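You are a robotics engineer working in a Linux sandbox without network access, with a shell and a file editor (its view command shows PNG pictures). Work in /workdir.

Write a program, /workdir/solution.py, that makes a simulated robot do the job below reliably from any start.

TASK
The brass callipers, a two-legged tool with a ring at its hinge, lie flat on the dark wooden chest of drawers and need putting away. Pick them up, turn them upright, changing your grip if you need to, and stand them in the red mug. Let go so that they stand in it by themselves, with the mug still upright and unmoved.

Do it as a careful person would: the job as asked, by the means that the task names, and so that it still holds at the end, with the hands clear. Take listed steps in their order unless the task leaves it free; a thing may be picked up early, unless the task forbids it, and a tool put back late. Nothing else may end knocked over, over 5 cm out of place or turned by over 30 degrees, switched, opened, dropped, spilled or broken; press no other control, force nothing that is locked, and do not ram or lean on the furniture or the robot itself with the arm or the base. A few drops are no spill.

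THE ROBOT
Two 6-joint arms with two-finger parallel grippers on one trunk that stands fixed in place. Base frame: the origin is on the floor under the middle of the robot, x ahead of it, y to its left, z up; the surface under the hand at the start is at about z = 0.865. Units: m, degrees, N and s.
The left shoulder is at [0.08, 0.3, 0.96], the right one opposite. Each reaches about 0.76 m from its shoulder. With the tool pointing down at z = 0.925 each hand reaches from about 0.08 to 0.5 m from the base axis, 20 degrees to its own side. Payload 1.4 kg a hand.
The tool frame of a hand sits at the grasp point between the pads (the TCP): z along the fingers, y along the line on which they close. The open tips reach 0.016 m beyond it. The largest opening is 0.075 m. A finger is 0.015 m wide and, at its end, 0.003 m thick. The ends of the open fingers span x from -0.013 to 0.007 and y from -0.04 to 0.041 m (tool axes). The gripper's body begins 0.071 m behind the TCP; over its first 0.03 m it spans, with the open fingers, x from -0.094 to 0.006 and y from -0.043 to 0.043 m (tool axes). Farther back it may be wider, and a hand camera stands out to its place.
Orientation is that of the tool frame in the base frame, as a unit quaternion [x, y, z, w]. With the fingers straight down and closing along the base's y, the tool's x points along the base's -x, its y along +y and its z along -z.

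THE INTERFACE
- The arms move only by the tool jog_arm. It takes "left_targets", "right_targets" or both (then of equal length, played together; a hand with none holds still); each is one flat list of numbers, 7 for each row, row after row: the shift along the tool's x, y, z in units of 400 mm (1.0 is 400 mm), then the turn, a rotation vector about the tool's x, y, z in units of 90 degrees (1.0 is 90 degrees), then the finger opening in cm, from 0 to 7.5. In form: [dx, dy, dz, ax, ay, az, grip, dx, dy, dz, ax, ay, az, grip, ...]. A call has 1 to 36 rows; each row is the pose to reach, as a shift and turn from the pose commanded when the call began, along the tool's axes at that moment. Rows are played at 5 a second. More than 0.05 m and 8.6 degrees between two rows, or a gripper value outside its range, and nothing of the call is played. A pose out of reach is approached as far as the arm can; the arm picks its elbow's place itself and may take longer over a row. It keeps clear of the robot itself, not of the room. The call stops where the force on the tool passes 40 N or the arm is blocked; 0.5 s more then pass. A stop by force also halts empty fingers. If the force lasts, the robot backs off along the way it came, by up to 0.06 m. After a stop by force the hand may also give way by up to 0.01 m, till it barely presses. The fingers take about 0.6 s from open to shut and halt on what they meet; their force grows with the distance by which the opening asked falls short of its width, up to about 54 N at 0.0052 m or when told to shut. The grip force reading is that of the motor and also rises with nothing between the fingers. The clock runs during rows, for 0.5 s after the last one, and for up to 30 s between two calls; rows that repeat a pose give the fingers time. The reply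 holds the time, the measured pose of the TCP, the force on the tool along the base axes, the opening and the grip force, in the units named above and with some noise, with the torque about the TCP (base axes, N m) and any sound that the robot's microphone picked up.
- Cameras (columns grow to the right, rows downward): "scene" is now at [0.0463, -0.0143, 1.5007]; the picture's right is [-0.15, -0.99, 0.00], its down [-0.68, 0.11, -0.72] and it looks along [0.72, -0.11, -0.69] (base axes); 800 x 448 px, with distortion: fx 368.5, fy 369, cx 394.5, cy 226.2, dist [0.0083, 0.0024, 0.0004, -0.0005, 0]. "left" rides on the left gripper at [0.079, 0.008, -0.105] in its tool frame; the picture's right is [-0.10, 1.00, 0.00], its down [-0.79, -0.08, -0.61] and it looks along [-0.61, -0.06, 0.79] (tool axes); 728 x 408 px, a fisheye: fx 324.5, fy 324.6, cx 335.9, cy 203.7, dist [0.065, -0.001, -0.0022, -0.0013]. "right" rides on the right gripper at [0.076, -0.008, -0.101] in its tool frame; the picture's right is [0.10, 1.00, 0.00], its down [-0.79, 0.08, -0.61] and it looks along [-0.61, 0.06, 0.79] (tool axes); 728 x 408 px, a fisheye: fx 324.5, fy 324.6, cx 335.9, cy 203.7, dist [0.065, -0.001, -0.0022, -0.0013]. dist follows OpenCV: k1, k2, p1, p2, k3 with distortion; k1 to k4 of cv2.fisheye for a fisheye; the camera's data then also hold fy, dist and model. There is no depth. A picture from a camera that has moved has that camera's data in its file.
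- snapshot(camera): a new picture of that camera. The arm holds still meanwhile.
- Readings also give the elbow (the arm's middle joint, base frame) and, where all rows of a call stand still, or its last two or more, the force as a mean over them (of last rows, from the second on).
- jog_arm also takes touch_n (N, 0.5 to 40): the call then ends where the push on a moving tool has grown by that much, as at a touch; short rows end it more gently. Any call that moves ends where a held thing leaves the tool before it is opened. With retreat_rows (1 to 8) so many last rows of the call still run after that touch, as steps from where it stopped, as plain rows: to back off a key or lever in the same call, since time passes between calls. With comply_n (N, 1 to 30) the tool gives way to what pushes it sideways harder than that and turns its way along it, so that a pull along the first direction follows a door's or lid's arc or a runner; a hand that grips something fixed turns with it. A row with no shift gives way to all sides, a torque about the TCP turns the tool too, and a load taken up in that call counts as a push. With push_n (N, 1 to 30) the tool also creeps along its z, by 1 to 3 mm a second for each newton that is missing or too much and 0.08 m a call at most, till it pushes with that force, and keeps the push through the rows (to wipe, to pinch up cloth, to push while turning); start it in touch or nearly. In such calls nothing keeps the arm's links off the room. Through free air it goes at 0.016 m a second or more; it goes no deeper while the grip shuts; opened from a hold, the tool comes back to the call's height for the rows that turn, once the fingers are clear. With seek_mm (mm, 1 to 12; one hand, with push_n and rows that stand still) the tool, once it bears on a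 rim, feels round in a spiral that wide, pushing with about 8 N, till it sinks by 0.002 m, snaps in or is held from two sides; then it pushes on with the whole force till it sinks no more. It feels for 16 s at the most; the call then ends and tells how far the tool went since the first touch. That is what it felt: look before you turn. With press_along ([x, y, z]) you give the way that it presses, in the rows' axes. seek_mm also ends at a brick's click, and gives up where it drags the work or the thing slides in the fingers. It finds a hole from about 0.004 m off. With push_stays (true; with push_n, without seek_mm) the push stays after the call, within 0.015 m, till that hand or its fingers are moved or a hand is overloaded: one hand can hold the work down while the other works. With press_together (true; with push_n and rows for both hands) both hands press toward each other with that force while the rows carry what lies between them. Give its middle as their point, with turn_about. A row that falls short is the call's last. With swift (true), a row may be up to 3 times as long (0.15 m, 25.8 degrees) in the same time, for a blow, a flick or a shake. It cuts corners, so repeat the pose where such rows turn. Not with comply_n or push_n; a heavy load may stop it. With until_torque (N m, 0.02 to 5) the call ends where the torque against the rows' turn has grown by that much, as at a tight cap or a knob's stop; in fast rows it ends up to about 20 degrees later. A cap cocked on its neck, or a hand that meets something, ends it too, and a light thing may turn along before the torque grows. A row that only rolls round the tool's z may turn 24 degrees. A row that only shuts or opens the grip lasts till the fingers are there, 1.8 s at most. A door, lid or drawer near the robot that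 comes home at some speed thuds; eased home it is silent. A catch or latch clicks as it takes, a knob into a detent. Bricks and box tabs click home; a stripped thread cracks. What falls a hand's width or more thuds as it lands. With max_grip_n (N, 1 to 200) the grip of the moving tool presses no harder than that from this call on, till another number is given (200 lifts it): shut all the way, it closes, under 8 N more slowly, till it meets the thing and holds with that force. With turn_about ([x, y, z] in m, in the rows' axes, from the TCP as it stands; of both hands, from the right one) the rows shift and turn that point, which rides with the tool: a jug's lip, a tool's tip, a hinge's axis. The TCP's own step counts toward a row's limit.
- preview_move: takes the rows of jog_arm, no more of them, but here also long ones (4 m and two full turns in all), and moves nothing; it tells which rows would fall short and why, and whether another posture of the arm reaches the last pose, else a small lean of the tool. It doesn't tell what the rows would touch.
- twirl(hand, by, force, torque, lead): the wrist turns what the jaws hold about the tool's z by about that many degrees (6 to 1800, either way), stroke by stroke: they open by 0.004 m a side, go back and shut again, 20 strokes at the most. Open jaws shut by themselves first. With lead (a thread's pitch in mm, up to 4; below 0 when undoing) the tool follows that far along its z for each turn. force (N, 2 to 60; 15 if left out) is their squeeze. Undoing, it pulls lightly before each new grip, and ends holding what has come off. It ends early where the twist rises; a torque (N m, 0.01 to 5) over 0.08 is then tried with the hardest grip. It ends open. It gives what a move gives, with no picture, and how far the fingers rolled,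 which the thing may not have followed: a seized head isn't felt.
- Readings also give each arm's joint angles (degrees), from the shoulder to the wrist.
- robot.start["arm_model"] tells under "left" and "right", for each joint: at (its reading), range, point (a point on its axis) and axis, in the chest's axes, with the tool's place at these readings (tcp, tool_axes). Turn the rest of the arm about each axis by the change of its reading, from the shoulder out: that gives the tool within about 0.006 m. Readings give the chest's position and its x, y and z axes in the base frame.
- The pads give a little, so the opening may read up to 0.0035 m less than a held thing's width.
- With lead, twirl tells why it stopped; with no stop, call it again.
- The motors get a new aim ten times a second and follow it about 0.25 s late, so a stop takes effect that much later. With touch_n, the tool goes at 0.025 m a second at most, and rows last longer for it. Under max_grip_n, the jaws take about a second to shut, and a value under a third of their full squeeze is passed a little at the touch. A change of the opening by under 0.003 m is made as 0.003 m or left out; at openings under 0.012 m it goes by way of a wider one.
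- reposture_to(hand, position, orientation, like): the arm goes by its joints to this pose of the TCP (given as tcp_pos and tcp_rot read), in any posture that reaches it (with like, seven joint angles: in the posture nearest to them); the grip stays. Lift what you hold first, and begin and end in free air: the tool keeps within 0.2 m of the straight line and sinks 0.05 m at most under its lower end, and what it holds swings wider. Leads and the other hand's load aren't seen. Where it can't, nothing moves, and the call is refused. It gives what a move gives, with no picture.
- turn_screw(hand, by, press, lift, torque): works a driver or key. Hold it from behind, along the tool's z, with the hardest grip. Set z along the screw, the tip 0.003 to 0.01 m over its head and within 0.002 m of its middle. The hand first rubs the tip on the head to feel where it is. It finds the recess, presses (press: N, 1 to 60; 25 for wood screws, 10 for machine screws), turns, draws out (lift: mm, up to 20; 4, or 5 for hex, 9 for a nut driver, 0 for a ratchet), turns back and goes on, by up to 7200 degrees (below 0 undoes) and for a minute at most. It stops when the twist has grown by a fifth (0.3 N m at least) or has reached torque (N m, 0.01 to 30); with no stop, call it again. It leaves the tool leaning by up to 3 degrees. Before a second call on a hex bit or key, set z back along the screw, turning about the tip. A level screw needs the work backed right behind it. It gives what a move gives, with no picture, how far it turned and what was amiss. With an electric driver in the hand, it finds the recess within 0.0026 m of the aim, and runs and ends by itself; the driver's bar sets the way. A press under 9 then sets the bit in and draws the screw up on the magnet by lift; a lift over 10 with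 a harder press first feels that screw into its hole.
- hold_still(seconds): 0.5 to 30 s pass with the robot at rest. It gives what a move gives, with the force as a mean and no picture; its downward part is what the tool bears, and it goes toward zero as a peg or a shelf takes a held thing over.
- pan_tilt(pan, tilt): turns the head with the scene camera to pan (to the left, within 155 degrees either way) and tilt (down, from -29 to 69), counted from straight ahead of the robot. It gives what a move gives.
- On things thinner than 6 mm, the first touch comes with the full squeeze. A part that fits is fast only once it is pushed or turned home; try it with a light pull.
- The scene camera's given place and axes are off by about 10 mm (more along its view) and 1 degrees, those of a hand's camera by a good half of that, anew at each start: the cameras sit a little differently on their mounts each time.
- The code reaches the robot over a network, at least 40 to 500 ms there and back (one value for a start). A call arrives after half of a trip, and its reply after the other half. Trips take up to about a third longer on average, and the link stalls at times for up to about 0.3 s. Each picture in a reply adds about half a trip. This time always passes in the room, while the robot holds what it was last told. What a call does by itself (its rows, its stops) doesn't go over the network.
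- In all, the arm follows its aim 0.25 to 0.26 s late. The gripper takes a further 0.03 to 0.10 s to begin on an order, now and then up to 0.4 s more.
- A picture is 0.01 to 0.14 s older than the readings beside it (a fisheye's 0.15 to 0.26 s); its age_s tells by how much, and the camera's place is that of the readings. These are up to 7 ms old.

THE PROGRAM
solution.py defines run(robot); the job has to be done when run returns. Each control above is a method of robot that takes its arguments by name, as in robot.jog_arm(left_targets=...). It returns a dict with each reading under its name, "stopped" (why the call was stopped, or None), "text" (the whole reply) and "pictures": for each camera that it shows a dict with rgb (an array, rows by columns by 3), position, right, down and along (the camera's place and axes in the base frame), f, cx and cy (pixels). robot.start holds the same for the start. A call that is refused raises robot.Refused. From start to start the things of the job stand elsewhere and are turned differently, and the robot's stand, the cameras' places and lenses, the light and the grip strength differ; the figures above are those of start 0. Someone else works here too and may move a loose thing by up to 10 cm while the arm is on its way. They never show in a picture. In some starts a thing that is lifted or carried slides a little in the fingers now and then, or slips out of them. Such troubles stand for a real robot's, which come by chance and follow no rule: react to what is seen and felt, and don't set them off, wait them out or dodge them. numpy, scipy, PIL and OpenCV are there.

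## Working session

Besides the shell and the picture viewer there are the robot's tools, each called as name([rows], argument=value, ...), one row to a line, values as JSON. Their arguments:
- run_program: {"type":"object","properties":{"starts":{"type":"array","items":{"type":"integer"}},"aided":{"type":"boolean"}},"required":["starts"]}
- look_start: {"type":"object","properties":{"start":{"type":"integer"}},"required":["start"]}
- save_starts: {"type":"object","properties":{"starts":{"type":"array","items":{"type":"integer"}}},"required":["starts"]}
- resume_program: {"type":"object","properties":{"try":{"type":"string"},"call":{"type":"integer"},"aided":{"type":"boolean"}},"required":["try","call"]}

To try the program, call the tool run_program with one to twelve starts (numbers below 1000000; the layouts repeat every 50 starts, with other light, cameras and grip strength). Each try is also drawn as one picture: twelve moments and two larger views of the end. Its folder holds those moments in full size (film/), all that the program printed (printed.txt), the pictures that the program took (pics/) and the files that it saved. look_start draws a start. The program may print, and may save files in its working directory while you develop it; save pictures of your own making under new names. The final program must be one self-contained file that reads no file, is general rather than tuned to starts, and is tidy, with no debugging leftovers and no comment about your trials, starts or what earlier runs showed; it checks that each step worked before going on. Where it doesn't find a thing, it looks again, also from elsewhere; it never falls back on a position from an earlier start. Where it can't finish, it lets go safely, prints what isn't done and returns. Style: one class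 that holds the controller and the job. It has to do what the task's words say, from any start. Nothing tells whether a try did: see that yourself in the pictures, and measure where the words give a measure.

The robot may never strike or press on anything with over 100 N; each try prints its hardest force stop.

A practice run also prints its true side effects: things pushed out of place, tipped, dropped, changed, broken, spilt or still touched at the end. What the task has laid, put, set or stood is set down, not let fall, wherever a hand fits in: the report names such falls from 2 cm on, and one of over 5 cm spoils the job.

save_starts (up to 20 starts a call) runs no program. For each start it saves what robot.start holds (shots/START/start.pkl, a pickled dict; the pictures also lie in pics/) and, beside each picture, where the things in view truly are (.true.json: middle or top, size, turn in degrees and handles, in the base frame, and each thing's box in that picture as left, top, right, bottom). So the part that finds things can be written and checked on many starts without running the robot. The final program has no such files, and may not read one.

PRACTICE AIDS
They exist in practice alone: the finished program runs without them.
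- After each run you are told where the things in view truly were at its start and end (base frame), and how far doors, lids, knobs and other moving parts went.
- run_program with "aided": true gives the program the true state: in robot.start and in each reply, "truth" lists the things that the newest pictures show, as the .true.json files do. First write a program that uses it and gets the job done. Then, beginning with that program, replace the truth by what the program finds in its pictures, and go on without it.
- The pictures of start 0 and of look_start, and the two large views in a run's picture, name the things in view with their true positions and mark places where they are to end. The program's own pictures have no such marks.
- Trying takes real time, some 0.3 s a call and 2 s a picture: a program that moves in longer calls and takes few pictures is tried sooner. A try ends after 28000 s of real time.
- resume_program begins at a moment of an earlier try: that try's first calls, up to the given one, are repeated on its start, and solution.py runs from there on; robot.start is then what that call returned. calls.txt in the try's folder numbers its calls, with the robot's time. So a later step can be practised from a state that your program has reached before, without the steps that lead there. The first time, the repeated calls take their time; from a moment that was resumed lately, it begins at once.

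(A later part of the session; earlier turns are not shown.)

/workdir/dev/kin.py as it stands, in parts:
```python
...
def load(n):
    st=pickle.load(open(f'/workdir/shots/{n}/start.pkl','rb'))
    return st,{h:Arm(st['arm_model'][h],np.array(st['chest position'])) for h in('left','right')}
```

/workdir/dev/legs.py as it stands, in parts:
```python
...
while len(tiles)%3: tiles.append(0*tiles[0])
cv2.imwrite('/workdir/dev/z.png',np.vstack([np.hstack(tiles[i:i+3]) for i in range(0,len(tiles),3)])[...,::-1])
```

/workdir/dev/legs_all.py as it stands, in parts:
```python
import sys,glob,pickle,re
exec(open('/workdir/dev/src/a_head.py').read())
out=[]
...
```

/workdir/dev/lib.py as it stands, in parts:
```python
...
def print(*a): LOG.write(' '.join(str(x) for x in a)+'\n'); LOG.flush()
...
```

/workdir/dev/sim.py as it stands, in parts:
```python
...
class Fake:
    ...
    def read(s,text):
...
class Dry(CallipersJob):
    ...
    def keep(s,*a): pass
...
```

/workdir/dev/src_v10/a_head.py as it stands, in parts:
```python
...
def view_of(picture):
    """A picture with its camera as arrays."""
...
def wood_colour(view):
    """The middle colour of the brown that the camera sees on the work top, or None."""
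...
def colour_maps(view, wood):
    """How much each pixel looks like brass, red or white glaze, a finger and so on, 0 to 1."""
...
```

run_program(starts=[351,355,357,360,363,365,368,370,372,374,375,376])

```text
start 351: the program ran to its end; ended at 159 s after 87 calls; force stops 0; side effects: none; picture: runs/026_start351/film.png
truly, at the start (base frame, m): brass map callipers middle [0.573, -0.12, 0.872], turned -90.0 degrees; red mug top [0.442, 0.122, 0.872], turned -179.0 degrees; magnifying glass middle [0.49, -0.32, 0.874], turned -90.0 degrees; mug middle [0.424, 0.122, 0.912], turned -179.0 degrees; plan chest paper drawer middle [0.528, -0.29, 0.754], slid to 0.0 (shut 0.0, open 0.344); book middle [0.602, 0.303, 0.9], turned -90.0 degrees; book middle [0.606, 0.332, 0.901], turned -90.0 degrees; wax tin middle [0.48, -0.52, 0.876], turned -90.0 degrees; book middle [0.612, 0.393, 0.911], turned -90.0 degrees; book middle [0.63, 0.363, 0.918], turned -90.0 degrees; book middle [0.607, 0.447, 0.893], turned -90.0 degrees; book middle [0.635, 0.419, 0.914], turned -90.0 degrees; book middle [0.61, 0.473, 0.891], turned -90.0 degrees; plan chest prints drawer middle [0.528, -0.29, 0.632], slid to 0.0 (shut 0.0, open 0.344); book middle [0.625, 0.491, 0.911], turned -90.0 degrees; book middle [0.613, 0.507, 0.901], turned -90.0 degrees
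truly, at the end (base frame, m): brass map callipers middle [0.445, 0.148, 0.956], turned -8.0 degrees; red mug top [0.442, 0.122, 0.872], turned -179.0 degrees; magnifying glass middle [0.49, -0.32, 0.874], turned -90.0 degrees; wax tin middle [0.48, -0.52, 0.876], turned -90.0 degrees; mug middle [0.424, 0.122, 0.912], turned -179.0 degrees; book middle [0.602, 0.303, 0.9], turned -90.0 degrees; book middle [0.606, 0.332, 0.901], turned -90.0 degrees; plan chest paper drawer middle [0.528, -0.29, 0.754], slid to 0.0 (shut 0.0, open 0.344); book middle [0.612, 0.393, 0.911], turned -90.0 degrees; book middle [0.607, 0.447, 0.893], turned -90.0 degrees; book middle [0.63, 0.363, 0.918], turned -90.0 degrees; duster middle [0.48, -0.65, 0.88]; book middle [0.61, 0.473, 0.891], turned -90.0 degrees; book middle [0.635, 0.419, 0.914], turned -90.0 degrees; book middle [0.613, 0.507, 0.901], turned -90.0 degrees; book middle [0.625, 0.491, 0.911], turned -90.0 degrees
truly, parts that move: plan chest paper drawer slides from 0 (shut) to 344 (open) mm: 0 at the start, 0 to 0 on the way, 0 at the end; plan chest prints drawer slides from 0 (shut) to 344 (open) mm: 0 at the start, 0 to 0 on the way, 0 at the end; thread drawer slides from 0 (shut) to 104 (open) mm: 0 at the start, 0 to 0 on the way, 0 at the end; wax drawer slides from 0 (shut) to 104 (open) mm: -0 at the start, -0 to -0 on the way, -0 at the end; corners drawer slides from 0 (shut) to 104 (open) mm: -0 at the start, -0 to -0 on the way, -0 at the end; screws drawer slides from 0 (shut) to 104 (open) mm: 0 at the start, 0 to 0 on the way, 0 at the end; chalk drawer slides from 0 (shut) to 104 (open) mm: -0 at the start, -0 to -0 on the way, -0 at the end; bands drawer slides from 0 (shut) to 104 (open) mm: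 -0 at the start, -0 to -0 on the way, -0 at the end
The callipers stand in the mug.

start 355: the program ran to its end; ended at 290 s after 167 calls; force stops 0; side effects: none; picture: runs/026_start355/film.png
truly, at the start (base frame, m): brass map callipers middle [0.573, -0.07, 0.872], turned -90.0 degrees; red mug top [0.518, 0.141, 0.872], turned -156.0 degrees; magnifying glass middle [0.49, -0.27, 0.874], turned -90.0 degrees; wax tin middle [0.48, -0.47, 0.876], turned -90.0 degrees; plan chest paper drawer middle [0.528, -0.24, 0.754], slid to 0.0 (shut 0.0, open 0.344); mug middle [0.502, 0.134, 0.912], turned -156.0 degrees; book middle [0.602, 0.353, 0.9], turned -90.0 degrees; book middle [0.606, 0.382, 0.901], turned -90.0 degrees; book middle [0.612, 0.443, 0.911], turned -90.0 degrees; book middle [0.63, 0.413, 0.918], turned -90.0 degrees; polishing pad middle [0.63, -0.47, 0.88]; book middle [0.607, 0.497, 0.893], turned -90.0 degrees; plan chest prints drawer middle [0.528, -0.24, 0.632], slid to 0.0 (shut 0.0, open 0.344); book middle [0.635, 0.469, 0.914], turned -90.0 degrees; duster middle [0.48, -0.6, 0.88]; book middle [0.61, 0.523, 0.891], turned -90.0 degrees
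truly, at the end (base frame, m): brass map callipers middle [0.529, 0.165, 0.956], turned -24.0 degrees; red mug top [0.518, 0.141, 0.872], turned -156.0 degrees; magnifying glass middle [0.49, -0.27, 0.874], turned -90.0 degrees; wax tin middle [0.48, -0.47, 0.876], turned -90.0 degrees; duster middle [0.48, -0.6, 0.88]; mug middle [0.502, 0.134, 0.912], turned -156.0 degrees; book middle [0.602, 0.353, 0.9], turned -90.0 degrees; book middle [0.606, 0.382, 0.901], turned -90.0 degrees; book middle [0.612, 0.443, 0.911], turned -90.0 degrees; plan chest paper drawer middle [0.528, -0.24, 0.754], slid to 0.0 (shut 0.0, open 0.344); book middle [0.63, 0.413, 0.918], turned -90.0 degrees; book middle [0.607, 0.497, 0.893], turned -90.0 degrees; book middle [0.61, 0.523, 0.891], turned -90.0 degrees; book middle [0.635, 0.469, 0.914], turned -90.0 degrees; polishing pad middle [0.63, -0.47, 0.88]; book middle [0.613, 0.557, 0.901], turned -90.0 degrees
truly, parts that move: plan chest paper drawer slides from 0 (shut) to 344 (open) mm: 0 at the start, 0 to 0 on the way, 0 at the end; plan chest prints drawer slides from 0 (shut) to 344 (open) mm: 0 at the start, 0 to 0 on the way, 0 at the end; wax drawer slides from 0 (shut) to 104 (open) mm: -0 at the start, -0 to -0 on the way, -0 at the end; thread drawer slides from 0 (shut) to 104 (open) mm: 0 at the start, 0 to 0 on the way, 0 at the end; corners drawer slides from 0 (shut) to 104 (open) mm: -0 at the start, -0 to -0 on the way, -0 at the end; chalk drawer slides from 0 (shut) to 104 (open) mm: -0 at the start, -0 to -0 on the way, -0 at the end; screws drawer slides from 0 (shut) to 104 (open) mm: 0 at the start, 0 to 0 on the way, 0 at the end; plan chest railways drawer slides from 0 (shut) to 344 (open) mm: 0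 at the start, 0 to 0 on the way, 0 at the end
Setback: the callipers are not where they were seen
Setback: stopped in row 9 (right hand): the held thing left the tool; the commanded pose is now the measured one
Setback: stopped in row 5 (right hand): the held thing left the tool; the commanded pose is now the measured one
The callipers stand in the mug.

start 357: the program ran to its end; ended at 178 s after 92 calls; force stops 0; side effects: none; picture: runs/026_start357/film.png
truly, at the start (base frame, m): brass map callipers middle [0.573, -0.02, 0.872], turned -90.0 degrees; red mug top [0.53, 0.099, 0.872], turned -7.0 degrees; magnifying glass middle [0.49, -0.22, 0.874], turned -90.0 degrees; wax tin middle [0.48, -0.42, 0.876], turned -90.0 degrees; plan chest paper drawer middle [0.528, -0.19, 0.754], slid to 0.0 (shut 0.0, open 0.344); polishing pad middle [0.63, -0.42, 0.88]; duster middle [0.48, -0.55, 0.88]; plan chest prints drawer middle [0.528, -0.19, 0.632], slid to 0.0 (shut 0.0, open 0.344); mug middle [0.548, 0.097, 0.912], turned -7.0 degrees; book middle [0.602, 0.403, 0.9], turned -90.0 degrees; book middle [0.606, 0.432, 0.901], turned -90.0 degrees; book middle [0.612, 0.493, 0.911], turned -90.0 degrees; book middle [0.63, 0.463, 0.918], turned -90.0 degrees; wax drawer middle [0.726, -0.3, 1.071], slid to -0.0 (shut 0.0, open 0.104); book middle [0.607, 0.547, 0.893], turned -90.0 degrees; book middle [0.635, 0.519, 0.914], turned -90.0 degrees
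truly, at the end (base frame, m): brass map callipers middle [0.536, 0.125, 0.956], turned -13.0 degrees; red mug top [0.53, 0.099, 0.872], turned -7.0 degrees; wax tin middle [0.48, -0.42, 0.876], turned -90.0 degrees; magnifying glass middle [0.49, -0.22, 0.874], turned -90.0 degrees; duster middle [0.48, -0.55, 0.88]; book middle [0.602, 0.403, 0.9], turned -90.0 degrees; book middle [0.606, 0.432, 0.901], turned -90.0 degrees; book middle [0.612, 0.493, 0.911], turned -90.0 degrees; mug middle [0.548, 0.097, 0.912], turned -7.0 degrees; book middle [0.63, 0.463, 0.918], turned -90.0 degrees; polishing pad middle [0.63, -0.42, 0.88]; plan chest paper drawer middle [0.528, -0.19, 0.754], slid to 0.0 (shut 0.0, open 0.344); book middle [0.607, 0.547, 0.893], turned -90.0 degrees; book middle [0.635, 0.519, 0.914], turned -90.0 degrees; book middle [0.61, 0.573, 0.891], turned -90.0 degrees; book middle [0.625, 0.591, 0.911], turned -90.0 degrees
truly, parts that move: plan chest paper drawer slides from 0 (shut) to 344 (open) mm: 0 at the start, 0 to 0 on the way, 0 at the end; plan chest prints drawer slides from 0 (shut) to 344 (open) mm: 0 at the start, 0 to 0 on the way, 0 at the end; wax drawer slides from 0 (shut) to 104 (open) mm: -0 at the start, -0 to -0 on the way, -0 at the end; thread drawer slides from 0 (shut) to 104 (open) mm: 0 at the start, 0 to 0 on the way, 0 at the end; cord drawer slides from 0 (shut) to 104 (open) mm: -0 at the start, -0 to -0 on the way, -0 at the end; corners drawer slides from 0 (shut) to 104 (open) mm: -0 at the start, -0 to -0 on the way, -0 at the end; chalk drawer slides from 0 (shut) to 104 (open) mm: -0 at the start, -0 to -0 on the way, -0 at the end; plan chest railways drawer slides from 0 (shut) to 344 (open) mm: 0 at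 the start, 0 to 0 on the way, 0 at the end
The callipers stand in the mug.

start 360: the program ran to its end; ended at 1196 s after 869 calls; force stops 0; side effects: none; picture: runs/026_start360/film.png
truly, at the start (base frame, m): brass map callipers middle [0.573, -0.02, 0.872], turned -90.0 degrees; red mug top [0.492, 0.163, 0.872], turned -4.0 degrees; magnifying glass middle [0.49, -0.22, 0.874], turned -90.0 degrees; wax tin middle [0.48, -0.42, 0.876], turned -90.0 degrees; plan chest paper drawer middle [0.528, -0.19, 0.754], slid to 0.0 (shut 0.0, open 0.344); mug middle [0.51, 0.162, 0.912], turned -4.0 degrees; polishing pad middle [0.63, -0.42, 0.88]; duster middle [0.48, -0.55, 0.88]; plan chest prints drawer middle [0.528, -0.19, 0.632], slid to 0.0 (shut 0.0, open 0.344); book middle [0.602, 0.403, 0.9], turned -90.0 degrees; book middle [0.606, 0.432, 0.901], turned -90.0 degrees; book middle [0.612, 0.493, 0.911], turned -90.0 degrees; book middle [0.63, 0.463, 0.918], turned -90.0 degrees; wax drawer middle [0.726, -0.3, 1.071], slid to -0.0 (shut 0.0, open 0.104); book middle [0.607, 0.547, 0.893], turned -90.0 degrees; book middle [0.635, 0.519, 0.914], turned -90.0 degrees
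truly, at the end (base frame, m): brass map callipers middle [0.422, -0.04, 0.87], turned -18.0 degrees; red mug top [0.492, 0.164, 0.872], turned -4.0 degrees; wax tin middle [0.48, -0.42, 0.876], turned -90.0 degrees; magnifying glass middle [0.49, -0.22, 0.874], turned -90.0 degrees; duster middle [0.48, -0.55, 0.88]; mug middle [0.51, 0.162, 0.912], turned -4.0 degrees; book middle [0.602, 0.403, 0.9], turned -90.0 degrees; book middle [0.606, 0.432, 0.901], turned -90.0 degrees; book middle [0.612, 0.493, 0.911], turned -90.0 degrees; polishing pad middle [0.63, -0.42, 0.88]; book middle [0.63, 0.463, 0.918], turned -90.0 degrees; plan chest paper drawer middle [0.528, -0.19, 0.754], slid to 0.0 (shut 0.0, open 0.344); book middle [0.607, 0.547, 0.893], turned -90.0 degrees; book middle [0.635, 0.519, 0.914], turned -90.0 degrees; book middle [0.61, 0.573, 0.891], turned -90.0 degrees
truly, parts that move: plan chest paper drawer slides from 0 (shut) to 344 (open) mm: 0 at the start, 0 to 0 on the way, 0 at the end; plan chest prints drawer slides from 0 (shut) to 344 (open) mm: 0 at the start, 0 to 0 on the way, 0 at the end; wax drawer slides from 0 (shut) to 104 (open) mm: -0 at the start, -0 to -0 on the way, -0 at the end; thread drawer slides from 0 (shut) to 104 (open) mm: 0 at the start, 0 to 0 on the way, 0 at the end; cord drawer slides from 0 (shut) to 104 (open) mm: -0 at the start, -0 to -0 on the way, -0 at the end; corners drawer slides from 0 (shut) to 104 (open) mm: -0 at the start, -0 to -0 on the way, -0 at the end; chalk drawer slides from 0 (shut) to 104 (open) mm: -0 at the start, -0 to -0 on the way, -0 at the end; plan chest railways drawer slides from 0 (shut) to 344 (open) mm: 0 at the start, 0 to 0 on the way, 0 at the end
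Setback: the callipers are not where they were seen
Setback: the tips could not be brought over the mug
Setback: the tips could not be brought over the mug
Setback: stopped in row 5 (right hand): the held thing left the tool; the commanded pose is now the measured one
Setback: the tips could not be brought over the mug
Setback: the tips could not be brought over the mug
Setback: the tips could not be brought over the mug
Setback: stopped in row 4 (right hand): the held thing left the tool; the commanded pose is now the measured one
Setback: the tips could not be brought over the mug
Setback: the tips could not be brought over the mug
Setback: stopped in row 10 (right hand): the held thing left the tool; the commanded pose is now the measured one
Setback: the tips could not be brought over the mug
Setback: the tips could not be brought over the mug
Setback: the tips could not be brought over the mug
Setback: stopped in row 12 (right hand): the held thing left the tool; the commanded pose is now the measured one
Setback: the callipers are not where they were seen
Setback: the callipers are not where they were seen
Setback: the callipers are not where they were seen
Setback: the callipers are not where they were seen
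Setback: the callipers are not where they were seen
Not done: the callipers were not seen standing in the mug.

start 363: the program ran to its end; ended at 265 s after 120 calls; force stops 0; side effects: none; picture: runs/026_start363/film.png
truly, at the start (base frame, m): brass map callipers middle [0.573, -0.12, 0.872], turned -90.0 degrees; red mug top [0.48, 0.121, 0.872], turned -143.0 degrees; magnifying glass middle [0.49, -0.32, 0.874], turned -90.0 degrees; plan chest paper drawer middle [0.528, -0.29, 0.754], slid to 0.0 (shut 0.0, open 0.344); mug middle [0.466, 0.11, 0.912], turned -143.0 degrees; book middle [0.602, 0.303, 0.9], turned -90.0 degrees; book middle [0.606, 0.332, 0.901], turned -90.0 degrees; wax tin middle [0.48, -0.52, 0.876], turned -90.0 degrees; book middle [0.612, 0.393, 0.911], turned -90.0 degrees; book middle [0.63, 0.363, 0.918], turned -90.0 degrees; book middle [0.607, 0.447, 0.893], turned -90.0 degrees; book middle [0.635, 0.419, 0.914], turned -90.0 degrees; book middle [0.61, 0.473, 0.891], turned -90.0 degrees; plan chest prints drawer middle [0.528, -0.29, 0.632], slid to 0.0 (shut 0.0, open 0.344); book middle [0.625, 0.491, 0.911], turned -90.0 degrees; book middle [0.613, 0.507, 0.901], turned -90.0 degrees
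truly, at the end (base frame, m): brass map callipers middle [0.49, 0.146, 0.956], turned -22.0 degrees; red mug top [0.48, 0.121, 0.872], turned -143.0 degrees; magnifying glass middle [0.49, -0.32, 0.874], turned -90.0 degrees; wax tin middle [0.48, -0.52, 0.876], turned -90.0 degrees; mug middle [0.466, 0.11, 0.912], turned -143.0 degrees; book middle [0.602, 0.303, 0.9], turned -90.0 degrees; book middle [0.606, 0.332, 0.901], turned -90.0 degrees; book middle [0.612, 0.393, 0.911], turned -90.0 degrees; plan chest paper drawer middle [0.528, -0.29, 0.754], slid to 0.0 (shut 0.0, open 0.344); book middle [0.607, 0.447, 0.893], turned -90.0 degrees; book middle [0.63, 0.363, 0.918], turned -90.0 degrees; duster middle [0.48, -0.65, 0.88]; book middle [0.61, 0.473, 0.891], turned -90.0 degrees; book middle [0.635, 0.419, 0.914], turned -90.0 degrees; book middle [0.613, 0.507, 0.901], turned -90.0 degrees; book middle [0.625, 0.491, 0.911], turned -90.0 degrees
truly, parts that move: plan chest paper drawer slides from 0 (shut) to 344 (open) mm: 0 at the start, 0 to 0 on the way, 0 at the end; plan chest prints drawer slides from 0 (shut) to 344 (open) mm: 0 at the start, 0 to 0 on the way, 0 at the end; thread drawer slides from 0 (shut) to 104 (open) mm: 0 at the start, 0 to 0 on the way, 0 at the end; wax drawer slides from 0 (shut) to 104 (open) mm: -0 at the start, -0 to -0 on the way, -0 at the end; corners drawer slides from 0 (shut) to 104 (open) mm: -0 at the start, -0 to -0 on the way, -0 at the end; chalk drawer slides from 0 (shut) to 104 (open) mm: -0 at the start, -0 to -0 on the way, -0 at the end
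Setback: the callipers are not where they were seen
The callipers stand in the mug.

start 365: the program ran to its end; ended at 274 s after 156 calls; force stops 0; side effects: none; picture: runs/026_start365/film.png
truly, at the start (base frame, m): brass map callipers middle [0.623, -0.02, 0.872], turned -90.0 degrees; red mug top [0.462, 0.169, 0.872], turned -79.0 degrees; mug middle [0.465, 0.151, 0.912], turned -79.0 degrees; magnifying glass middle [0.54, -0.22, 0.874], turned -90.0 degrees; wax tin middle [0.53, -0.42, 0.876], turned -90.0 degrees; plan chest paper drawer middle [0.578, -0.19, 0.754], slid to 0.0 (shut 0.0, open 0.344); book middle [0.652, 0.403, 0.9], turned -90.0 degrees; duster middle [0.53, -0.55, 0.88]; book middle [0.656, 0.432, 0.901], turned -90.0 degrees; polishing pad middle [0.68, -0.42, 0.88]; book middle [0.68, 0.463, 0.918], turned -90.0 degrees; book middle [0.662, 0.493, 0.911], turned -90.0 degrees; plan chest prints drawer middle [0.578, -0.19, 0.632], slid to 0.0 (shut 0.0, open 0.344); book middle [0.657, 0.547, 0.893], turned -90.0 degrees; book middle [0.685, 0.519, 0.914], turned -90.0 degrees; book middle [0.66, 0.573, 0.891], turned -90.0 degrees
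truly, at the end (base frame, m): brass map callipers middle [0.478, 0.19, 0.956], turned -37.0 degrees; red mug top [0.462, 0.169, 0.872], turned -79.0 degrees; mug middle [0.465, 0.151, 0.912], turned -79.0 degrees; wax tin middle [0.53, -0.42, 0.876], turned -90.0 degrees; magnifying glass middle [0.54, -0.22, 0.874], turned -90.0 degrees; duster middle [0.53, -0.55, 0.88]; book middle [0.652, 0.403, 0.9], turned -90.0 degrees; book middle [0.656, 0.432, 0.901], turned -90.0 degrees; plan chest paper drawer middle [0.578, -0.19, 0.754], slid to 0.0 (shut 0.0, open 0.344); book middle [0.662, 0.493, 0.911], turned -90.0 degrees; book middle [0.68, 0.463, 0.918], turned -90.0 degrees; polishing pad middle [0.68, -0.42, 0.88]
truly, parts that move: plan chest paper drawer slides from 0 (shut) to 344 (open) mm: 0 at the start, 0 to 0 on the way, 0 at the end; plan chest prints drawer slides from 0 (shut) to 344 (open) mm: 0 at the start, 0 to 0 on the way, 0 at the end; wax drawer slides from 0 (shut) to 104 (open) mm: -0 at the start, -0 to -0 on the way, -0 at the end; plan chest railways drawer slides from 0 (shut) to 344 (open) mm: 0 at the start, 0 to 0 on the way, 0 at the end; cord drawer slides from 0 (shut) to 104 (open) mm: -0 at the start, -0 to -0 on the way, -0 at the end; thread drawer slides from 0 (shut) to 104 (open) mm: 0 at the start, 0 to 0 on the way, 0 at the end; corners drawer slides from 0 (shut) to 104 (open) mm: -0 at the start, -0 to -0 on the way, -0 at the end; screws drawer slides from 0 (shut) to 104 (open) mm: 0 at the start, 0 to 0 on the way, 0 at the end
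Setback: the hinge is out of reach
Setback: the hinge is out of reach
Setback: the hinge is out of reach
Setback: the hinge is out of reach
Setback: the hinge is out of reach
Setback: the hinge is out of reach
Setback: the hinge is out of reach
Setback: stopped in row 5 (right hand): the held thing left the tool; the commanded pose is now the measured one
The callipers stand in the mug.

start 368: the program ran to its end; ended at 143 s after 100 calls; force stops 0; side effects: none; picture: runs/026_start368/film.png
truly, at the start (base frame, m): brass map callipers middle [0.573, -0.12, 0.872], turned -90.0 degrees; red mug top [0.501, 0.021, 0.872], turned -90.0 degrees; magnifying glass middle [0.49, -0.32, 0.874], turned -90.0 degrees; plan chest paper drawer middle [0.528, -0.29, 0.754], slid to 0.0 (shut 0.0, open 0.344); book middle [0.602, 0.303, 0.9], turned -90.0 degrees; book middle [0.606, 0.332, 0.901], turned -90.0 degrees; wax tin middle [0.48, -0.52, 0.876], turned -90.0 degrees; book middle [0.612, 0.393, 0.911], turned -90.0 degrees; book middle [0.63, 0.363, 0.918], turned -90.0 degrees; book middle [0.607, 0.447, 0.893], turned -90.0 degrees; book middle [0.635, 0.419, 0.914], turned -90.0 degrees; book middle [0.61, 0.473, 0.891], turned -90.0 degrees; plan chest prints drawer middle [0.528, -0.29, 0.632], slid to 0.0 (shut 0.0, open 0.344); book middle [0.625, 0.491, 0.911], turned -90.0 degrees; book middle [0.613, 0.507, 0.901], turned -90.0 degrees; mug middle [0.501, 0.003, 0.912], turned -90.0 degrees
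truly, at the end (base frame, m): brass map callipers middle [0.521, 0.038, 0.956], turned -51.0 degrees; red mug top [0.501, 0.021, 0.872], turned -90.0 degrees; magnifying glass middle [0.49, -0.32, 0.874], turned -90.0 degrees; wax tin middle [0.48, -0.52, 0.876], turned -90.0 degrees; plan chest paper drawer middle [0.528, -0.29, 0.754], slid to 0.0 (shut 0.0, open 0.344); book middle [0.602, 0.303, 0.9], turned -90.0 degrees; book middle [0.606, 0.332, 0.901], turned -90.0 degrees; book middle [0.612, 0.393, 0.911], turned -90.0 degrees; book middle [0.607, 0.447, 0.893], turned -90.0 degrees; duster middle [0.48, -0.65, 0.88]; book middle [0.63, 0.363, 0.918], turned -90.0 degrees; book middle [0.61, 0.473, 0.891], turned -90.0 degrees; book middle [0.635, 0.419, 0.914], turned -90.0 degrees; book middle [0.613, 0.507, 0.901], turned -90.0 degrees; book middle [0.625, 0.491, 0.911], turned -90.0 degrees; book middle [0.608, 0.534, 0.904], turned -90.0 degrees
truly, parts that move: plan chest paper drawer slides from 0 (shut) to 344 (open) mm: 0 at the start, 0 to 0 on the way, 0 at the end; plan chest prints drawer slides from 0 (shut) to 344 (open) mm: 0 at the start, 0 to 0 on the way, 0 at the end; thread drawer slides from 0 (shut) to 104 (open) mm: 0 at the start, 0 to 0 on the way, 0 at the end; wax drawer slides from 0 (shut) to 104 (open) mm: -0 at the start, -0 to -0 on the way, -0 at the end; corners drawer slides from 0 (shut) to 104 (open) mm: -0 at the start, -0 to -0 on the way, -0 at the end; chalk drawer slides from 0 (shut) to 104 (open) mm: -0 at the start, -0 to -0 on the way, -0 at the end; plan chest railways drawer slides from 0 (shut) to 344 (open) mm: 0 at the start, 0 to 0 on the way, 0 at the end; screws drawer slides from 0 (shut) to 104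 (open) mm: 0 at the start, 0 to 0 on the way, 0 at the end
The callipers stand in the mug.

start 370: the program ran to its end; ended at 187 s after 99 calls; force stops 0; side effects: none; picture: runs/026_start370/film.png
truly, at the start (base frame, m): brass map callipers middle [0.573, -0.07, 0.872], turned -90.0 degrees; red mug top [0.485, 0.146, 0.872], turned 82.0 degrees; magnifying glass middle [0.49, -0.27, 0.874], turned -90.0 degrees; mug middle [0.488, 0.164, 0.912], turned 82.0 degrees; wax tin middle [0.48, -0.47, 0.876], turned -90.0 degrees; plan chest paper drawer middle [0.528, -0.24, 0.754], slid to 0.0 (shut 0.0, open 0.344); book middle [0.602, 0.353, 0.9], turned -90.0 degrees; book middle [0.606, 0.382, 0.901], turned -90.0 degrees; book middle [0.612, 0.443, 0.911], turned -90.0 degrees; book middle [0.63, 0.413, 0.918], turned -90.0 degrees; polishing pad middle [0.63, -0.47, 0.88]; book middle [0.607, 0.497, 0.893], turned -90.0 degrees; plan chest prints drawer middle [0.528, -0.24, 0.632], slid to 0.0 (shut 0.0, open 0.344); book middle [0.635, 0.469, 0.914], turned -90.0 degrees; duster middle [0.48, -0.6, 0.88]; book middle [0.61, 0.523, 0.891], turned -90.0 degrees
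truly, at the end (base frame, m): brass map callipers middle [0.502, 0.166, 0.956], turned -39.0 degrees; red mug top [0.485, 0.146, 0.872], turned 82.0 degrees; magnifying glass middle [0.49, -0.27, 0.874], turned -90.0 degrees; wax tin middle [0.48, -0.47, 0.876], turned -90.0 degrees; mug middle [0.488, 0.164, 0.912], turned 82.0 degrees; duster middle [0.48, -0.6, 0.88]; book middle [0.602, 0.353, 0.9], turned -90.0 degrees; book middle [0.606, 0.382, 0.901], turned -90.0 degrees; book middle [0.612, 0.443, 0.911], turned -90.0 degrees; plan chest paper drawer middle [0.528, -0.24, 0.754], slid to 0.0 (shut 0.0, open 0.344); book middle [0.63, 0.413, 0.918], turned -90.0 degrees; book middle [0.607, 0.497, 0.893], turned -90.0 degrees; book middle [0.61, 0.523, 0.891], turned -90.0 degrees; book middle [0.635, 0.469, 0.914], turned -90.0 degrees; polishing pad middle [0.63, -0.47, 0.88]; book middle [0.613, 0.557, 0.901], turned -90.0 degrees
truly, parts that move: plan chest paper drawer slides from 0 (shut) to 344 (open) mm: 0 at the start, 0 to 0 on the way, 0 at the end; plan chest prints drawer slides from 0 (shut) to 344 (open) mm: 0 at the start, 0 to 0 on the way, 0 at the end; wax drawer slides from 0 (shut) to 104 (open) mm: -0 at the start, -0 to -0 on the way, -0 at the end; thread drawer slides from 0 (shut) to 104 (open) mm: 0 at the start, 0 to 0 on the way, 0 at the end; corners drawer slides from 0 (shut) to 104 (open) mm: -0 at the start, -0 to -0 on the way, -0 at the end; chalk drawer slides from 0 (shut) to 104 (open) mm: -0 at the start, -0 to -0 on the way, -0 at the end; screws drawer slides from 0 (shut) to 104 (open) mm: 0 at the start, 0 to 0 on the way, 0 at the end; bands drawer slides from 0 (shut) to 104 (open) mm: -0 at the start, -0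 to -0 on the way, -0 at the end
The callipers stand in the mug.

start 372: the program ran to its end; ended at 159 s after 110 calls; force stops 0; side effects: none; picture: runs/026_start372/film.png
truly, at the start (base frame, m): brass map callipers middle [0.623, -0.07, 0.872], turned -90.0 degrees; mug middle [0.461, 0.177, 0.912], turned -102.0 degrees; magnifying glass middle [0.54, -0.27, 0.874], turned -90.0 degrees; wax tin middle [0.53, -0.47, 0.876], turned -90.0 degrees; plan chest paper drawer middle [0.578, -0.24, 0.754], slid to 0.0 (shut 0.0, open 0.344); book middle [0.652, 0.353, 0.9], turned -90.0 degrees; book middle [0.656, 0.382, 0.901], turned -90.0 degrees; book middle [0.662, 0.443, 0.911], turned -90.0 degrees; book middle [0.68, 0.413, 0.918], turned -90.0 degrees; plan chest prints drawer middle [0.578, -0.24, 0.632], slid to 0.0 (shut 0.0, open 0.344); duster middle [0.53, -0.6, 0.88]; polishing pad middle [0.68, -0.47, 0.88]; book middle [0.657, 0.497, 0.893], turned -90.0 degrees; book middle [0.685, 0.469, 0.914], turned -90.0 degrees; book middle [0.66, 0.523, 0.891], turned -90.0 degrees; book middle [0.675, 0.541, 0.911], turned -90.0 degrees
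truly, at the end (base frame, m): brass map callipers middle [0.49, 0.203, 0.956], turned -69.0 degrees; red mug top [0.465, 0.194, 0.872], turned -102.0 degrees; mug middle [0.461, 0.177, 0.912], turned -102.0 degrees; magnifying glass middle [0.54, -0.27, 0.874], turned -90.0 degrees; wax tin middle [0.53, -0.47, 0.876], turned -90.0 degrees; duster middle [0.53, -0.6, 0.88]; book middle [0.652, 0.353, 0.9], turned -90.0 degrees; book middle [0.656, 0.382, 0.901], turned -90.0 degrees; plan chest paper drawer middle [0.578, -0.24, 0.754], slid to 0.0 (shut 0.0, open 0.344); book middle [0.662, 0.443, 0.911], turned -90.0 degrees; book middle [0.68, 0.413, 0.918], turned -90.0 degrees; book middle [0.657, 0.497, 0.893], turned -90.0 degrees
truly, parts that move: plan chest paper drawer slides from 0 (shut) to 344 (open) mm: 0 at the start, 0 to 0 on the way, 0 at the end; plan chest prints drawer slides from 0 (shut) to 344 (open) mm: 0 at the start, 0 to 0 on the way, 0 at the end; wax drawer slides from 0 (shut) to 104 (open) mm: -0 at the start, -0 to -0 on the way, -0 at the end; plan chest railways drawer slides from 0 (shut) to 344 (open) mm: 0 at the start, 0 to 0 on the way, 0 at the end; thread drawer slides from 0 (shut) to 104 (open) mm: 0 at the start, 0 to 0 on the way, 0 at the end; cord drawer slides from 0 (shut) to 104 (open) mm: -0 at the start, -0 to -0 on the way, -0 at the end; corners drawer slides from 0 (shut) to 104 (open) mm: -0 at the start, -0 to -0 on the way, -0 at the end; chalk drawer slides from 0 (shut) to 104 (open) mm: -0 at the start, -0 to -0 on the way, -0 at the end
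The callipers stand in the mug.

start 374: the program ran to its end; ended at 279 s after 127 calls; force stops 0; side effects: none; picture: runs/026_start374/film.png
truly, at the start (base frame, m): brass map callipers middle [0.573, -0.07, 0.872], turned -90.0 degrees; red mug top [0.49, 0.055, 0.872], turned 6.0 degrees; magnifying glass middle [0.49, -0.27, 0.874], turned -90.0 degrees; wax tin middle [0.48, -0.47, 0.876], turned -90.0 degrees; plan chest paper drawer middle [0.528, -0.24, 0.754], slid to 0.0 (shut 0.0, open 0.344); book middle [0.602, 0.353, 0.9], turned -90.0 degrees; book middle [0.606, 0.382, 0.901], turned -90.0 degrees; book middle [0.612, 0.443, 0.911], turned -90.0 degrees; book middle [0.63, 0.413, 0.918], turned -90.0 degrees; mug middle [0.508, 0.057, 0.912], turned 6.0 degrees; polishing pad middle [0.63, -0.47, 0.88]; book middle [0.607, 0.497, 0.893], turned -90.0 degrees; plan chest prints drawer middle [0.528, -0.24, 0.632], slid to 0.0 (shut 0.0, open 0.344); book middle [0.635, 0.469, 0.914], turned -90.0 degrees; book middle [0.61, 0.523, 0.891], turned -90.0 degrees; duster middle [0.48, -0.6, 0.88]
truly, at the end (base frame, m): brass map callipers middle [0.495, 0.081, 0.956], turned -10.0 degrees; red mug top [0.49, 0.055, 0.872], turned 6.0 degrees; magnifying glass middle [0.49, -0.27, 0.874], turned -90.0 degrees; wax tin middle [0.48, -0.47, 0.876], turned -90.0 degrees; duster middle [0.48, -0.6, 0.88]; book middle [0.602, 0.353, 0.9], turned -90.0 degrees; book middle [0.606, 0.382, 0.901], turned -90.0 degrees; book middle [0.612, 0.443, 0.911], turned -90.0 degrees; plan chest paper drawer middle [0.528, -0.24, 0.754], slid to 0.0 (shut 0.0, open 0.344); book middle [0.63, 0.413, 0.918], turned -90.0 degrees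; book middle [0.607, 0.497, 0.893], turned -90.0 degrees; mug middle [0.508, 0.057, 0.912], turned 6.0 degrees; book middle [0.61, 0.523, 0.891], turned -90.0 degrees; book middle [0.635, 0.469, 0.914], turned -90.0 degrees; polishing pad middle [0.63, -0.47, 0.88]; book middle [0.613, 0.557, 0.901], turned -90.0 degrees
truly, parts that move: plan chest paper drawer slides from 0 (shut) to 344 (open) mm: 0 at the start, 0 to 0 on the way, 0 at the end; plan chest prints drawer slides from 0 (shut) to 344 (open) mm: 0 at the start, 0 to 0 on the way, 0 at the end; wax drawer slides from 0 (shut) to 104 (open) mm: -0 at the start, -0 to -0 on the way, -0 at the end; thread drawer slides from 0 (shut) to 104 (open) mm: 0 at the start, 0 to 0 on the way, 0 at the end; corners drawer slides from 0 (shut) to 104 (open) mm: -0 at the start, -0 to -0 on the way, -0 at the end; chalk drawer slides from 0 (shut) to 104 (open) mm: -0 at the start, -0 to -0 on the way, -0 at the end; plan chest railways drawer slides from 0 (shut) to 344 (open) mm: 0 at the start, 0 to 0 on the way, 0 at the end; screws drawer slides from 0 (shut) to 104 (open) mm: 0 at the start, 0 to 0 on the way, 0 at the end
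Setback: the callipers are not where they were seen
The callipers stand in the mug.

start 375: the program ran to its end; ended at 177 s after 85 calls; force stops 0; side effects: none; picture: runs/026_start375/film.png
truly, at the start (base frame, m): brass map callipers middle [0.623, -0.07, 0.872], turned -90.0 degrees; red mug top [0.479, 0.171, 0.872], turned 4.0 degrees; magnifying glass middle [0.54, -0.27, 0.874], turned -90.0 degrees; mug middle [0.497, 0.172, 0.912], turned 4.0 degrees; wax tin middle [0.53, -0.47, 0.876], turned -90.0 degrees; plan chest paper drawer middle [0.578, -0.24, 0.754], slid to 0.0 (shut 0.0, open 0.344); book middle [0.652, 0.353, 0.9], turned -90.0 degrees; book middle [0.656, 0.382, 0.901], turned -90.0 degrees; book middle [0.662, 0.443, 0.911], turned -90.0 degrees; book middle [0.68, 0.413, 0.918], turned -90.0 degrees; plan chest prints drawer middle [0.578, -0.24, 0.632], slid to 0.0 (shut 0.0, open 0.344); book middle [0.657, 0.497, 0.893], turned -90.0 degrees; duster middle [0.53, -0.6, 0.88]; polishing pad middle [0.68, -0.47, 0.88]; book middle [0.685, 0.469, 0.914], turned -90.0 degrees; book middle [0.66, 0.523, 0.891], turned -90.0 degrees
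truly, at the end (base frame, m): brass map callipers middle [0.482, 0.197, 0.956], turned -7.0 degrees; red mug top [0.479, 0.171, 0.872], turned 5.0 degrees; mug middle [0.497, 0.172, 0.912], turned 5.0 degrees; magnifying glass middle [0.54, -0.27, 0.874], turned -90.0 degrees; wax tin middle [0.53, -0.47, 0.876], turned -90.0 degrees; duster middle [0.53, -0.6, 0.88]; book middle [0.652, 0.353, 0.9], turned -90.0 degrees; book middle [0.656, 0.382, 0.901], turned -90.0 degrees; plan chest paper drawer middle [0.578, -0.24, 0.754], slid to 0.0 (shut 0.0, open 0.344); book middle [0.662, 0.443, 0.911], turned -90.0 degrees; book middle [0.68, 0.413, 0.918], turned -90.0 degrees; book middle [0.657, 0.497, 0.893], turned -90.0 degrees
truly, parts that move: plan chest paper drawer slides from 0 (shut) to 344 (open) mm: 0 at the start, 0 to 0 on the way, 0 at the end; plan chest prints drawer slides from 0 (shut) to 344 (open) mm: 0 at the start, 0 to 0 on the way, 0 at the end; plan chest railways drawer slides from 0 (shut) to 344 (open) mm: 0 at the start, 0 to 0 on the way, 0 at the end; wax drawer slides from 0 (shut) to 104 (open) mm: -0 at the start, -0 to -0 on the way, -0 at the end; thread drawer slides from 0 (shut) to 104 (open) mm: 0 at the start, 0 to 0 on the way, 0 at the end; corners drawer slides from 0 (shut) to 104 (open) mm: -0 at the start, -0 to -0 on the way, -0 at the end; screws drawer slides from 0 (shut) to 104 (open) mm: 0 at the start, 0 to 0 on the way, 0 at the end; chalk drawer slides from 0 (shut) to 104 (open) mm: -0 at the start, -0 to -0 on the way, -0 at the end
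The callipers stand in the mug.

start 376: the program ran to its end; ended at 176 s after 85 calls; force stops 0; side effects: none; picture: runs/026_start376/film.png
truly, at the start (base frame, m): brass map callipers middle [0.573, -0.07, 0.872], turned -90.0 degrees; red mug top [0.498, 0.175, 0.872], turned -46.0 degrees; magnifying glass middle [0.49, -0.27, 0.874], turned -90.0 degrees; mug middle [0.511, 0.162, 0.912], turned -46.0 degrees; wax tin middle [0.48, -0.47, 0.876], turned -90.0 degrees; plan chest paper drawer middle [0.528, -0.24, 0.754], slid to 0.0 (shut 0.0, open 0.344); book middle [0.602, 0.353, 0.9], turned -90.0 degrees; book middle [0.606, 0.382, 0.901], turned -90.0 degrees; book middle [0.612, 0.443, 0.911], turned -90.0 degrees; book middle [0.63, 0.413, 0.918], turned -90.0 degrees; polishing pad middle [0.63, -0.47, 0.88]; book middle [0.607, 0.497, 0.893], turned -90.0 degrees; book middle [0.635, 0.469, 0.914], turned -90.0 degrees; plan chest prints drawer middle [0.528, -0.24, 0.632], slid to 0.0 (shut 0.0, open 0.344); book middle [0.61, 0.523, 0.891], turned -90.0 degrees; duster middle [0.48, -0.6, 0.88]
truly, at the end (base frame, m): brass map callipers middle [0.514, 0.196, 0.956], turned -36.0 degrees; red mug top [0.498, 0.175, 0.872], turned -46.0 degrees; magnifying glass middle [0.49, -0.27, 0.874], turned -90.0 degrees; wax tin middle [0.48, -0.47, 0.876], turned -90.0 degrees; mug middle [0.51, 0.162, 0.912], turned -46.0 degrees; duster middle [0.48, -0.6, 0.88]; book middle [0.602, 0.353, 0.9], turned -90.0 degrees; book middle [0.606, 0.382, 0.901], turned -90.0 degrees; plan chest paper drawer middle [0.528, -0.24, 0.754], slid to 0.0 (shut 0.0, open 0.344); book middle [0.612, 0.443, 0.911], turned -90.0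 degrees; book middle [0.63, 0.413, 0.918], turned -90.0 degrees; book middle [0.607, 0.497, 0.893], turned -90.0 degrees; book middle [0.61, 0.523, 0.891], turned -90.0 degrees; book middle [0.635, 0.469, 0.914], turned -90.0 degrees; polishing pad middle [0.63, -0.47, 0.88]; book middle [0.613, 0.557, 0.901], turned -90.0 degrees
truly, parts that move: plan chest paper drawer slides from 0 (shut) to 344 (open) mm: 0 at the start, 0 to 0 on the way, 0 at the end; plan chest prints drawer slides from 0 (shut) to 344 (open) mm: 0 at the start, 0 to 0 on the way, 0 at the end; wax drawer slides from 0 (shut) to 104 (open) mm: -0 at the start, -0 to -0 on the way, -0 at the end; thread drawer slides from 0 (shut) to 104 (open) mm: 0 at the start, 0 to 0 on the way, 0 at the end; corners drawer slides from 0 (shut) to 104 (open) mm: -0 at the start, -0 to -0 on the way, -0 at the end; plan chest railways drawer slides from 0 (shut) to 344 (open) mm: 0 at the start, 0 to 0 on the way, 0 at the end; chalk drawer slides from 0 (shut) to 104 (open) mm: -0 at the start, -0 to -0 on the way, -0 at the end; screws drawer slides from 0 (shut) to 104 (open) mm: 0 at the start, 0 to 0 on the way, 0 at the end
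The callipers stand in the mug.
```

```bash
cd /workdir; grep -E '^(posts|held|aim|SETBACK|gripped|mug|mount)|snap left' runs/026_start360/log.txt | sed -n '9,52p' | cut -c1-135; echo ...; grep -E '^(lying|inspect|follow|SETBACK|agree|plan|miss)' runs/026_start360/log.txt | tail -22 | cut -c1-140
```

```text
mug 0.880 [0.4985, 0.1498, 0.865] [25.3, -33.5, 0.0]mm (0.666, 1.000)
mug 0.890 [0.4989, 0.1538, 0.865] [19.8, -15.8, 0.0]mm (0.686, 1.000)
mug 0.890 [0.499, 0.1537, 0.865] [21.1, -26.7, 0.0]mm (0.714, 1.000)
gripped [2.8, -0.5, 2.2]mm [-0.3085, 0.1776, 0.7784] 0.424
gripped [4.2, -0.4, 3.3]mm [-0.8, -2.7, 0.7] 0.399
posts (((110, 33), (110, 42), (105, 33)), ((65, 42), (70, 42), (75, 33)))
gripped [3.7, -0.3, 2.9]mm [-0.6, -2.6, 0.6] 0.452
mug 0.890 [0.4958, 0.1565, 0.865] [13.8, -16.0, -0.0]mm (0.701, 1.000)
held scene [-3.1, 5.5, 6.8]mm [3.1, 1.4, 0.1] 0.718
#103 snap left None None
mug 1.000 [0.4992, 0.1596, 0.8763] [-0.3, -3.8, -0.0] (0.696, 0.701)
held left [6.6, 11.2, 7.3]mm [6.4, -3.7, 0.0] 0.034
#105 snap left None None
mug 1.000 [0.5027, 0.162, 0.8731] [0.9, -2.8, 0.0] (0.713, 0.479)
held left [4.4, 8.1, -0.0]mm [7.7, -4.3, 0.1] 0.027
#107 snap left None None
mug 1.000 [0.4976, 0.1586, 0.8775] [-0.7, -3.7, 0.0] (0.693, 0.797)
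held left [-1.0, -2.6, 0.4]mm [1.1444, -0.614, -0.0711] 0.050
#109 snap left None None
mug 1.000 [0.5035, 0.1586, 0.8734] [0.5, -2.0, 0.0] (0.722, 0.472)
held left [-2.4, -5.3, -0.4]mm [-1.562, 0.7162, 0.0162] 0.017
#111 snap left None None
mug 1.000 [0.4926, 0.1462, 0.87] [-1.6, -2.9, -0.0] (0.709, 0.669)
held left [-1.6, 6.4, 14.4]mm [3.3, 0.8, -0.0] 0.017
#113 snap left None None
mug 1.000 [0.4948, 0.1487, 0.87] [-1.5, -2.7, -0.0] (0.714, 0.741)
held left [0.4, -2.5, -21.5]mm [0.258, 0.0717, 0.0274] 0.008
#115 snap left None None
mug 1.000 [0.4949, 0.1475, 0.8731] [-1.4, -2.9, 0.0] (0.694, 0.989)
held left [-2.1, 20.4, -28.0]mm [-8.1, -0.7, 0.0] 0.038
#117 snap left None None
mug 1.000 [0.4939, 0.148, 0.8738] [-1.3, -3.4, 0.0] (0.712, 0.857)
held left [-0.2, 2.2, 14.2]mm [-0.1692, -0.0296, -0.0113] 0.005
SETBACK the tips could not be brought over the mug
mug 0.880 [0.4959, 0.1565, 0.865] [-1.2, -32.4, -0.0]mm (0.712, 1.000)
mug 0.890 [0.4959, 0.1564, 0.865] [7.7, -32.0, 0.0]mm (0.710, 1.000)
gripped [-0.1, -0.5, -0.1]mm [1.1042, -0.2825, -1.2676] 0.411
gripped [0.8, -0.4, 0.6]mm [0.78, -0.6258, -1.2702] 0.404
posts (((110, 33), (110, 42), (105, 33)), ((65, 42), (70, 42), (75, 33)))
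gripped [0.4, -0.6, 0.3]mm [1.0035, -0.537, -1.3086] 0.434
mug 0.890 [0.4957, 0.1555, 0.865] [20.8, -23.3, 0.0]mm (0.662, 1.000)
held scene [-0.0, -3.2, 13.8]mm [0.1654, 0.4697, 0.0424] 0.682
#157 snap left None None
mug 1.000 [0.499, 0.1593, 0.8766] [-0.5, -3.6, 0.0] (0.689, 0.712)
...
follow 0.900 [0.4639, -0.0611, 0.8697] [1.2, -7.6, 2.0]mm [-0.1568, -0.7513, -0.1869] 0.420
follow 0.930 [0.4643, -0.0645, 0.8714] [0.4, -3.4, 0.4]mm [-0.1123, -0.7882, -0.1886] 0.361
miss [6.2, -4.6, -1.2]mm
follow 0.920 [0.463, -0.0666, 0.8722] [-1.3, -2.1, 0.8]mm [-0.4694, -0.7528, -0.1754] 0.428
follow 0.900 [0.4632, -0.0662, 0.8714] [0.1, 0.4, 0.3]mm [0.1692, -0.4096, 0.0736] 0.360
miss [-0.2, 1.2, -0.3]mm
SETBACK stopped in row 12 (right hand): the held thing left the tool; the commanded pose is now the measured one
lying 0.450 [0.4858, 0.065, 0.87] 81.158 0.859
plan 3.592 (right, [-90.0, 20.0, 0.0]mm, 0, 6) [[0.4858, 0.065], [0.4812, 0.0353], [0.4408, -0.01]] [81.2, 71.2] edge 0.361
inspect 0.590 [0.4832, 0.0605, 0.86] [-3.7, 1.8, 1.0] 0.985
agree [0.6, 1.1, 0.0]mm 1.050
follow 0.880 [0.4886, 0.0618, 0.8618] [2.8, -4.0, 0.6]mm [-0.8343, -0.208, -0.7103] 0.881
lying 0.550 [0.4363, -0.0051, 0.87] 72.496 0.883
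SETBACK the callipers are not where they were seen
lying 0.550 [0.4366, -0.0046, 0.87] 72.366 0.890
SETBACK the callipers are not where they were seen
lying 0.560 [0.4365, -0.0049, 0.87] 72.398 0.880
SETBACK the callipers are not where they were seen
lying 0.570 [0.4367, -0.0037, 0.87] 72.463 0.880
SETBACK the callipers are not where they were seen
lying 0.550 [0.4365, -0.0048, 0.87] 72.348 0.884
SETBACK the callipers are not where they were seen
```

```bash
cd /workdir; grep -E '^(lying|inspect|SETBACK|agree|plan|miss)' runs/026_start365/log.txt | cut -c1-170 | head -24; grep -E '^mug' runs/026_start365/log.txt | sed -n '4,7p' | cut -c1-60
```

```text
lying 0.430 [0.6527, -0.0197, 0.87] -0.234 0.902
plan 3.742 (right, [-90.0, -20.0, 0.0]mm, 0, 26) [[0.6527, -0.0197], [0.6527, -0.0197], [0.4877, -0.0947]] [-0.2, 49.8] edge 0.405
inspect 0.610 [0.6637, -0.0306, 0.862] [0.3, 0.1, -1.8] 0.926
agree [11.1, -10.5, -0.0]mm -1.826
lying 0.420 [0.6534, -0.0196, 0.87] -0.176 0.895
inspect 0.620 [0.6642, -0.0316, 0.8616] [-0.0, 0.2, -2.1] 0.927
agree [12.0, -10.5, -0.0]mm -2.118
plan 4.680 (right, [-75.0, -17.5, 0.0]mm, 0, 30) [[0.6647, -0.0302], [0.6047, -0.03], [0.4997, -0.1202]] [-0.2, 69.8] edge 0.417
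lying 0.520 [0.5107, -0.1306, 0.87] 68.193 0.869
inspect 0.620 [0.5042, -0.1208, 0.8629] [-1.7, 2.3, -2.2] 0.982
agree [-4.5, 12.6, -0.0]mm -2.145
SETBACK the hinge is out of reach
lying 0.510 [0.5065, -0.1173, 0.87] 68.088 0.899
inspect 0.650 [0.5039, -0.1216, 0.8621] [-2.2, 1.4, -2.1] 0.987
agree [-1.8, -0.9, -0.0]mm -2.061
SETBACK the hinge is out of reach
lying 0.500 [0.5043, -0.1192, 0.87] 68.069 0.861
inspect 0.650 [0.5037, -0.1219, 0.8629] [-2.0, 1.6, -2.1] 0.994
agree [0.4, 0.6, -0.0]mm -2.128
SETBACK the hinge is out of reach
lying 0.490 [0.5048, -0.1186, 0.87] 67.948 0.872
inspect 0.660 [0.5037, -0.1219, 0.8619] [-2.3, 1.4, -2.0] 0.985
agree [-0.3, 0.3, -0.0]mm -2.014
SETBACK the hinge is out of reach
mug 0.840 [0.4702, 0.1548, 0.865] [-39.8, -26.6, -0.0]mm (0.
mug 0.830 [0.4703, 0.1547, 0.865] [-62.3, -26.6, 0.0]mm (0.5
mug 0.840 [0.4656, 0.1673, 0.865] [-48.6, -0.0, 0.0]mm (0.58
mug 0.830 [0.4657, 0.1675, 0.865] [-49.4, -42.6, 0.0]mm (0.6
```

```bash
cd /workdir; cat > /tmp/v.py <<'EOF'
import pickle
exec(open('/workdir/dev/src/a_head.py').read())
K=pickle.load(open('/workdir/runs/026_start360/keep.pkl','rb'))
S=[s for t,s in K if t=='snap']
pick=[[s for s in S if s['n']==103][0],[s for s in S if s['n']==115][0],[s for s in S if s['camera']=='right'][-1]]
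rows=[]
for s in pick:
    v=view_of(s['picture']); w=wood_colour(v); print(s['n'],s['camera'],w)
    m=colour_maps(v,w if w is not None else (80.,45,15))
    rows.append(np.hstack([s['picture']['rgb'],np.repeat((m['brass']*255).astype(np.uint8)[...,None],3,2)]))
for cam in ('left','right','scene'): print(cam,[None if (w:=wood_colour(view_of(s['picture']))) is None else w.astype(int).tolist() for s in S if s['camera']==cam][:10])
cv2.imwrite('/workdir/dev/z.png',cv2.resize(np.vstack(rows),None,fx=0.85,fy=0.85,interpolation=cv2.INTER_AREA)[...,::-1])
EOF
python3 /tmp/v.py
```

```text
103 left [45.13333  30.661858 13.075305]
115 left [45.692837 31.110954 13.560858]
827 right [59.067192 27.9659   11.579753]
left [[45, 30, 13], [44, 28, 11], [44, 30, 12], [43, 28, 11], [46, 30, 11], [44, 28, 10], [45, 31, 13], [45, 29, 11], [39, 26, 10], [44, 28, 11]]
right [[87, 51, 27], [84, 49, 27], [94, 57, 34], [93, 54, 31], [85, 49, 27], [87, 51, 27], [89, 52, 31], [79, 46, 26], [80, 47, 28], [84, 49, 29]]
scene [[65, 35, 12], [60, 32, 10], [63, 34, 11], [60, 32, 9], [63, 34, 10], [58, 31, 9], [63, 34, 11], [58, 30, 8], [63, 34, 11], [60, 32, 10]]
```

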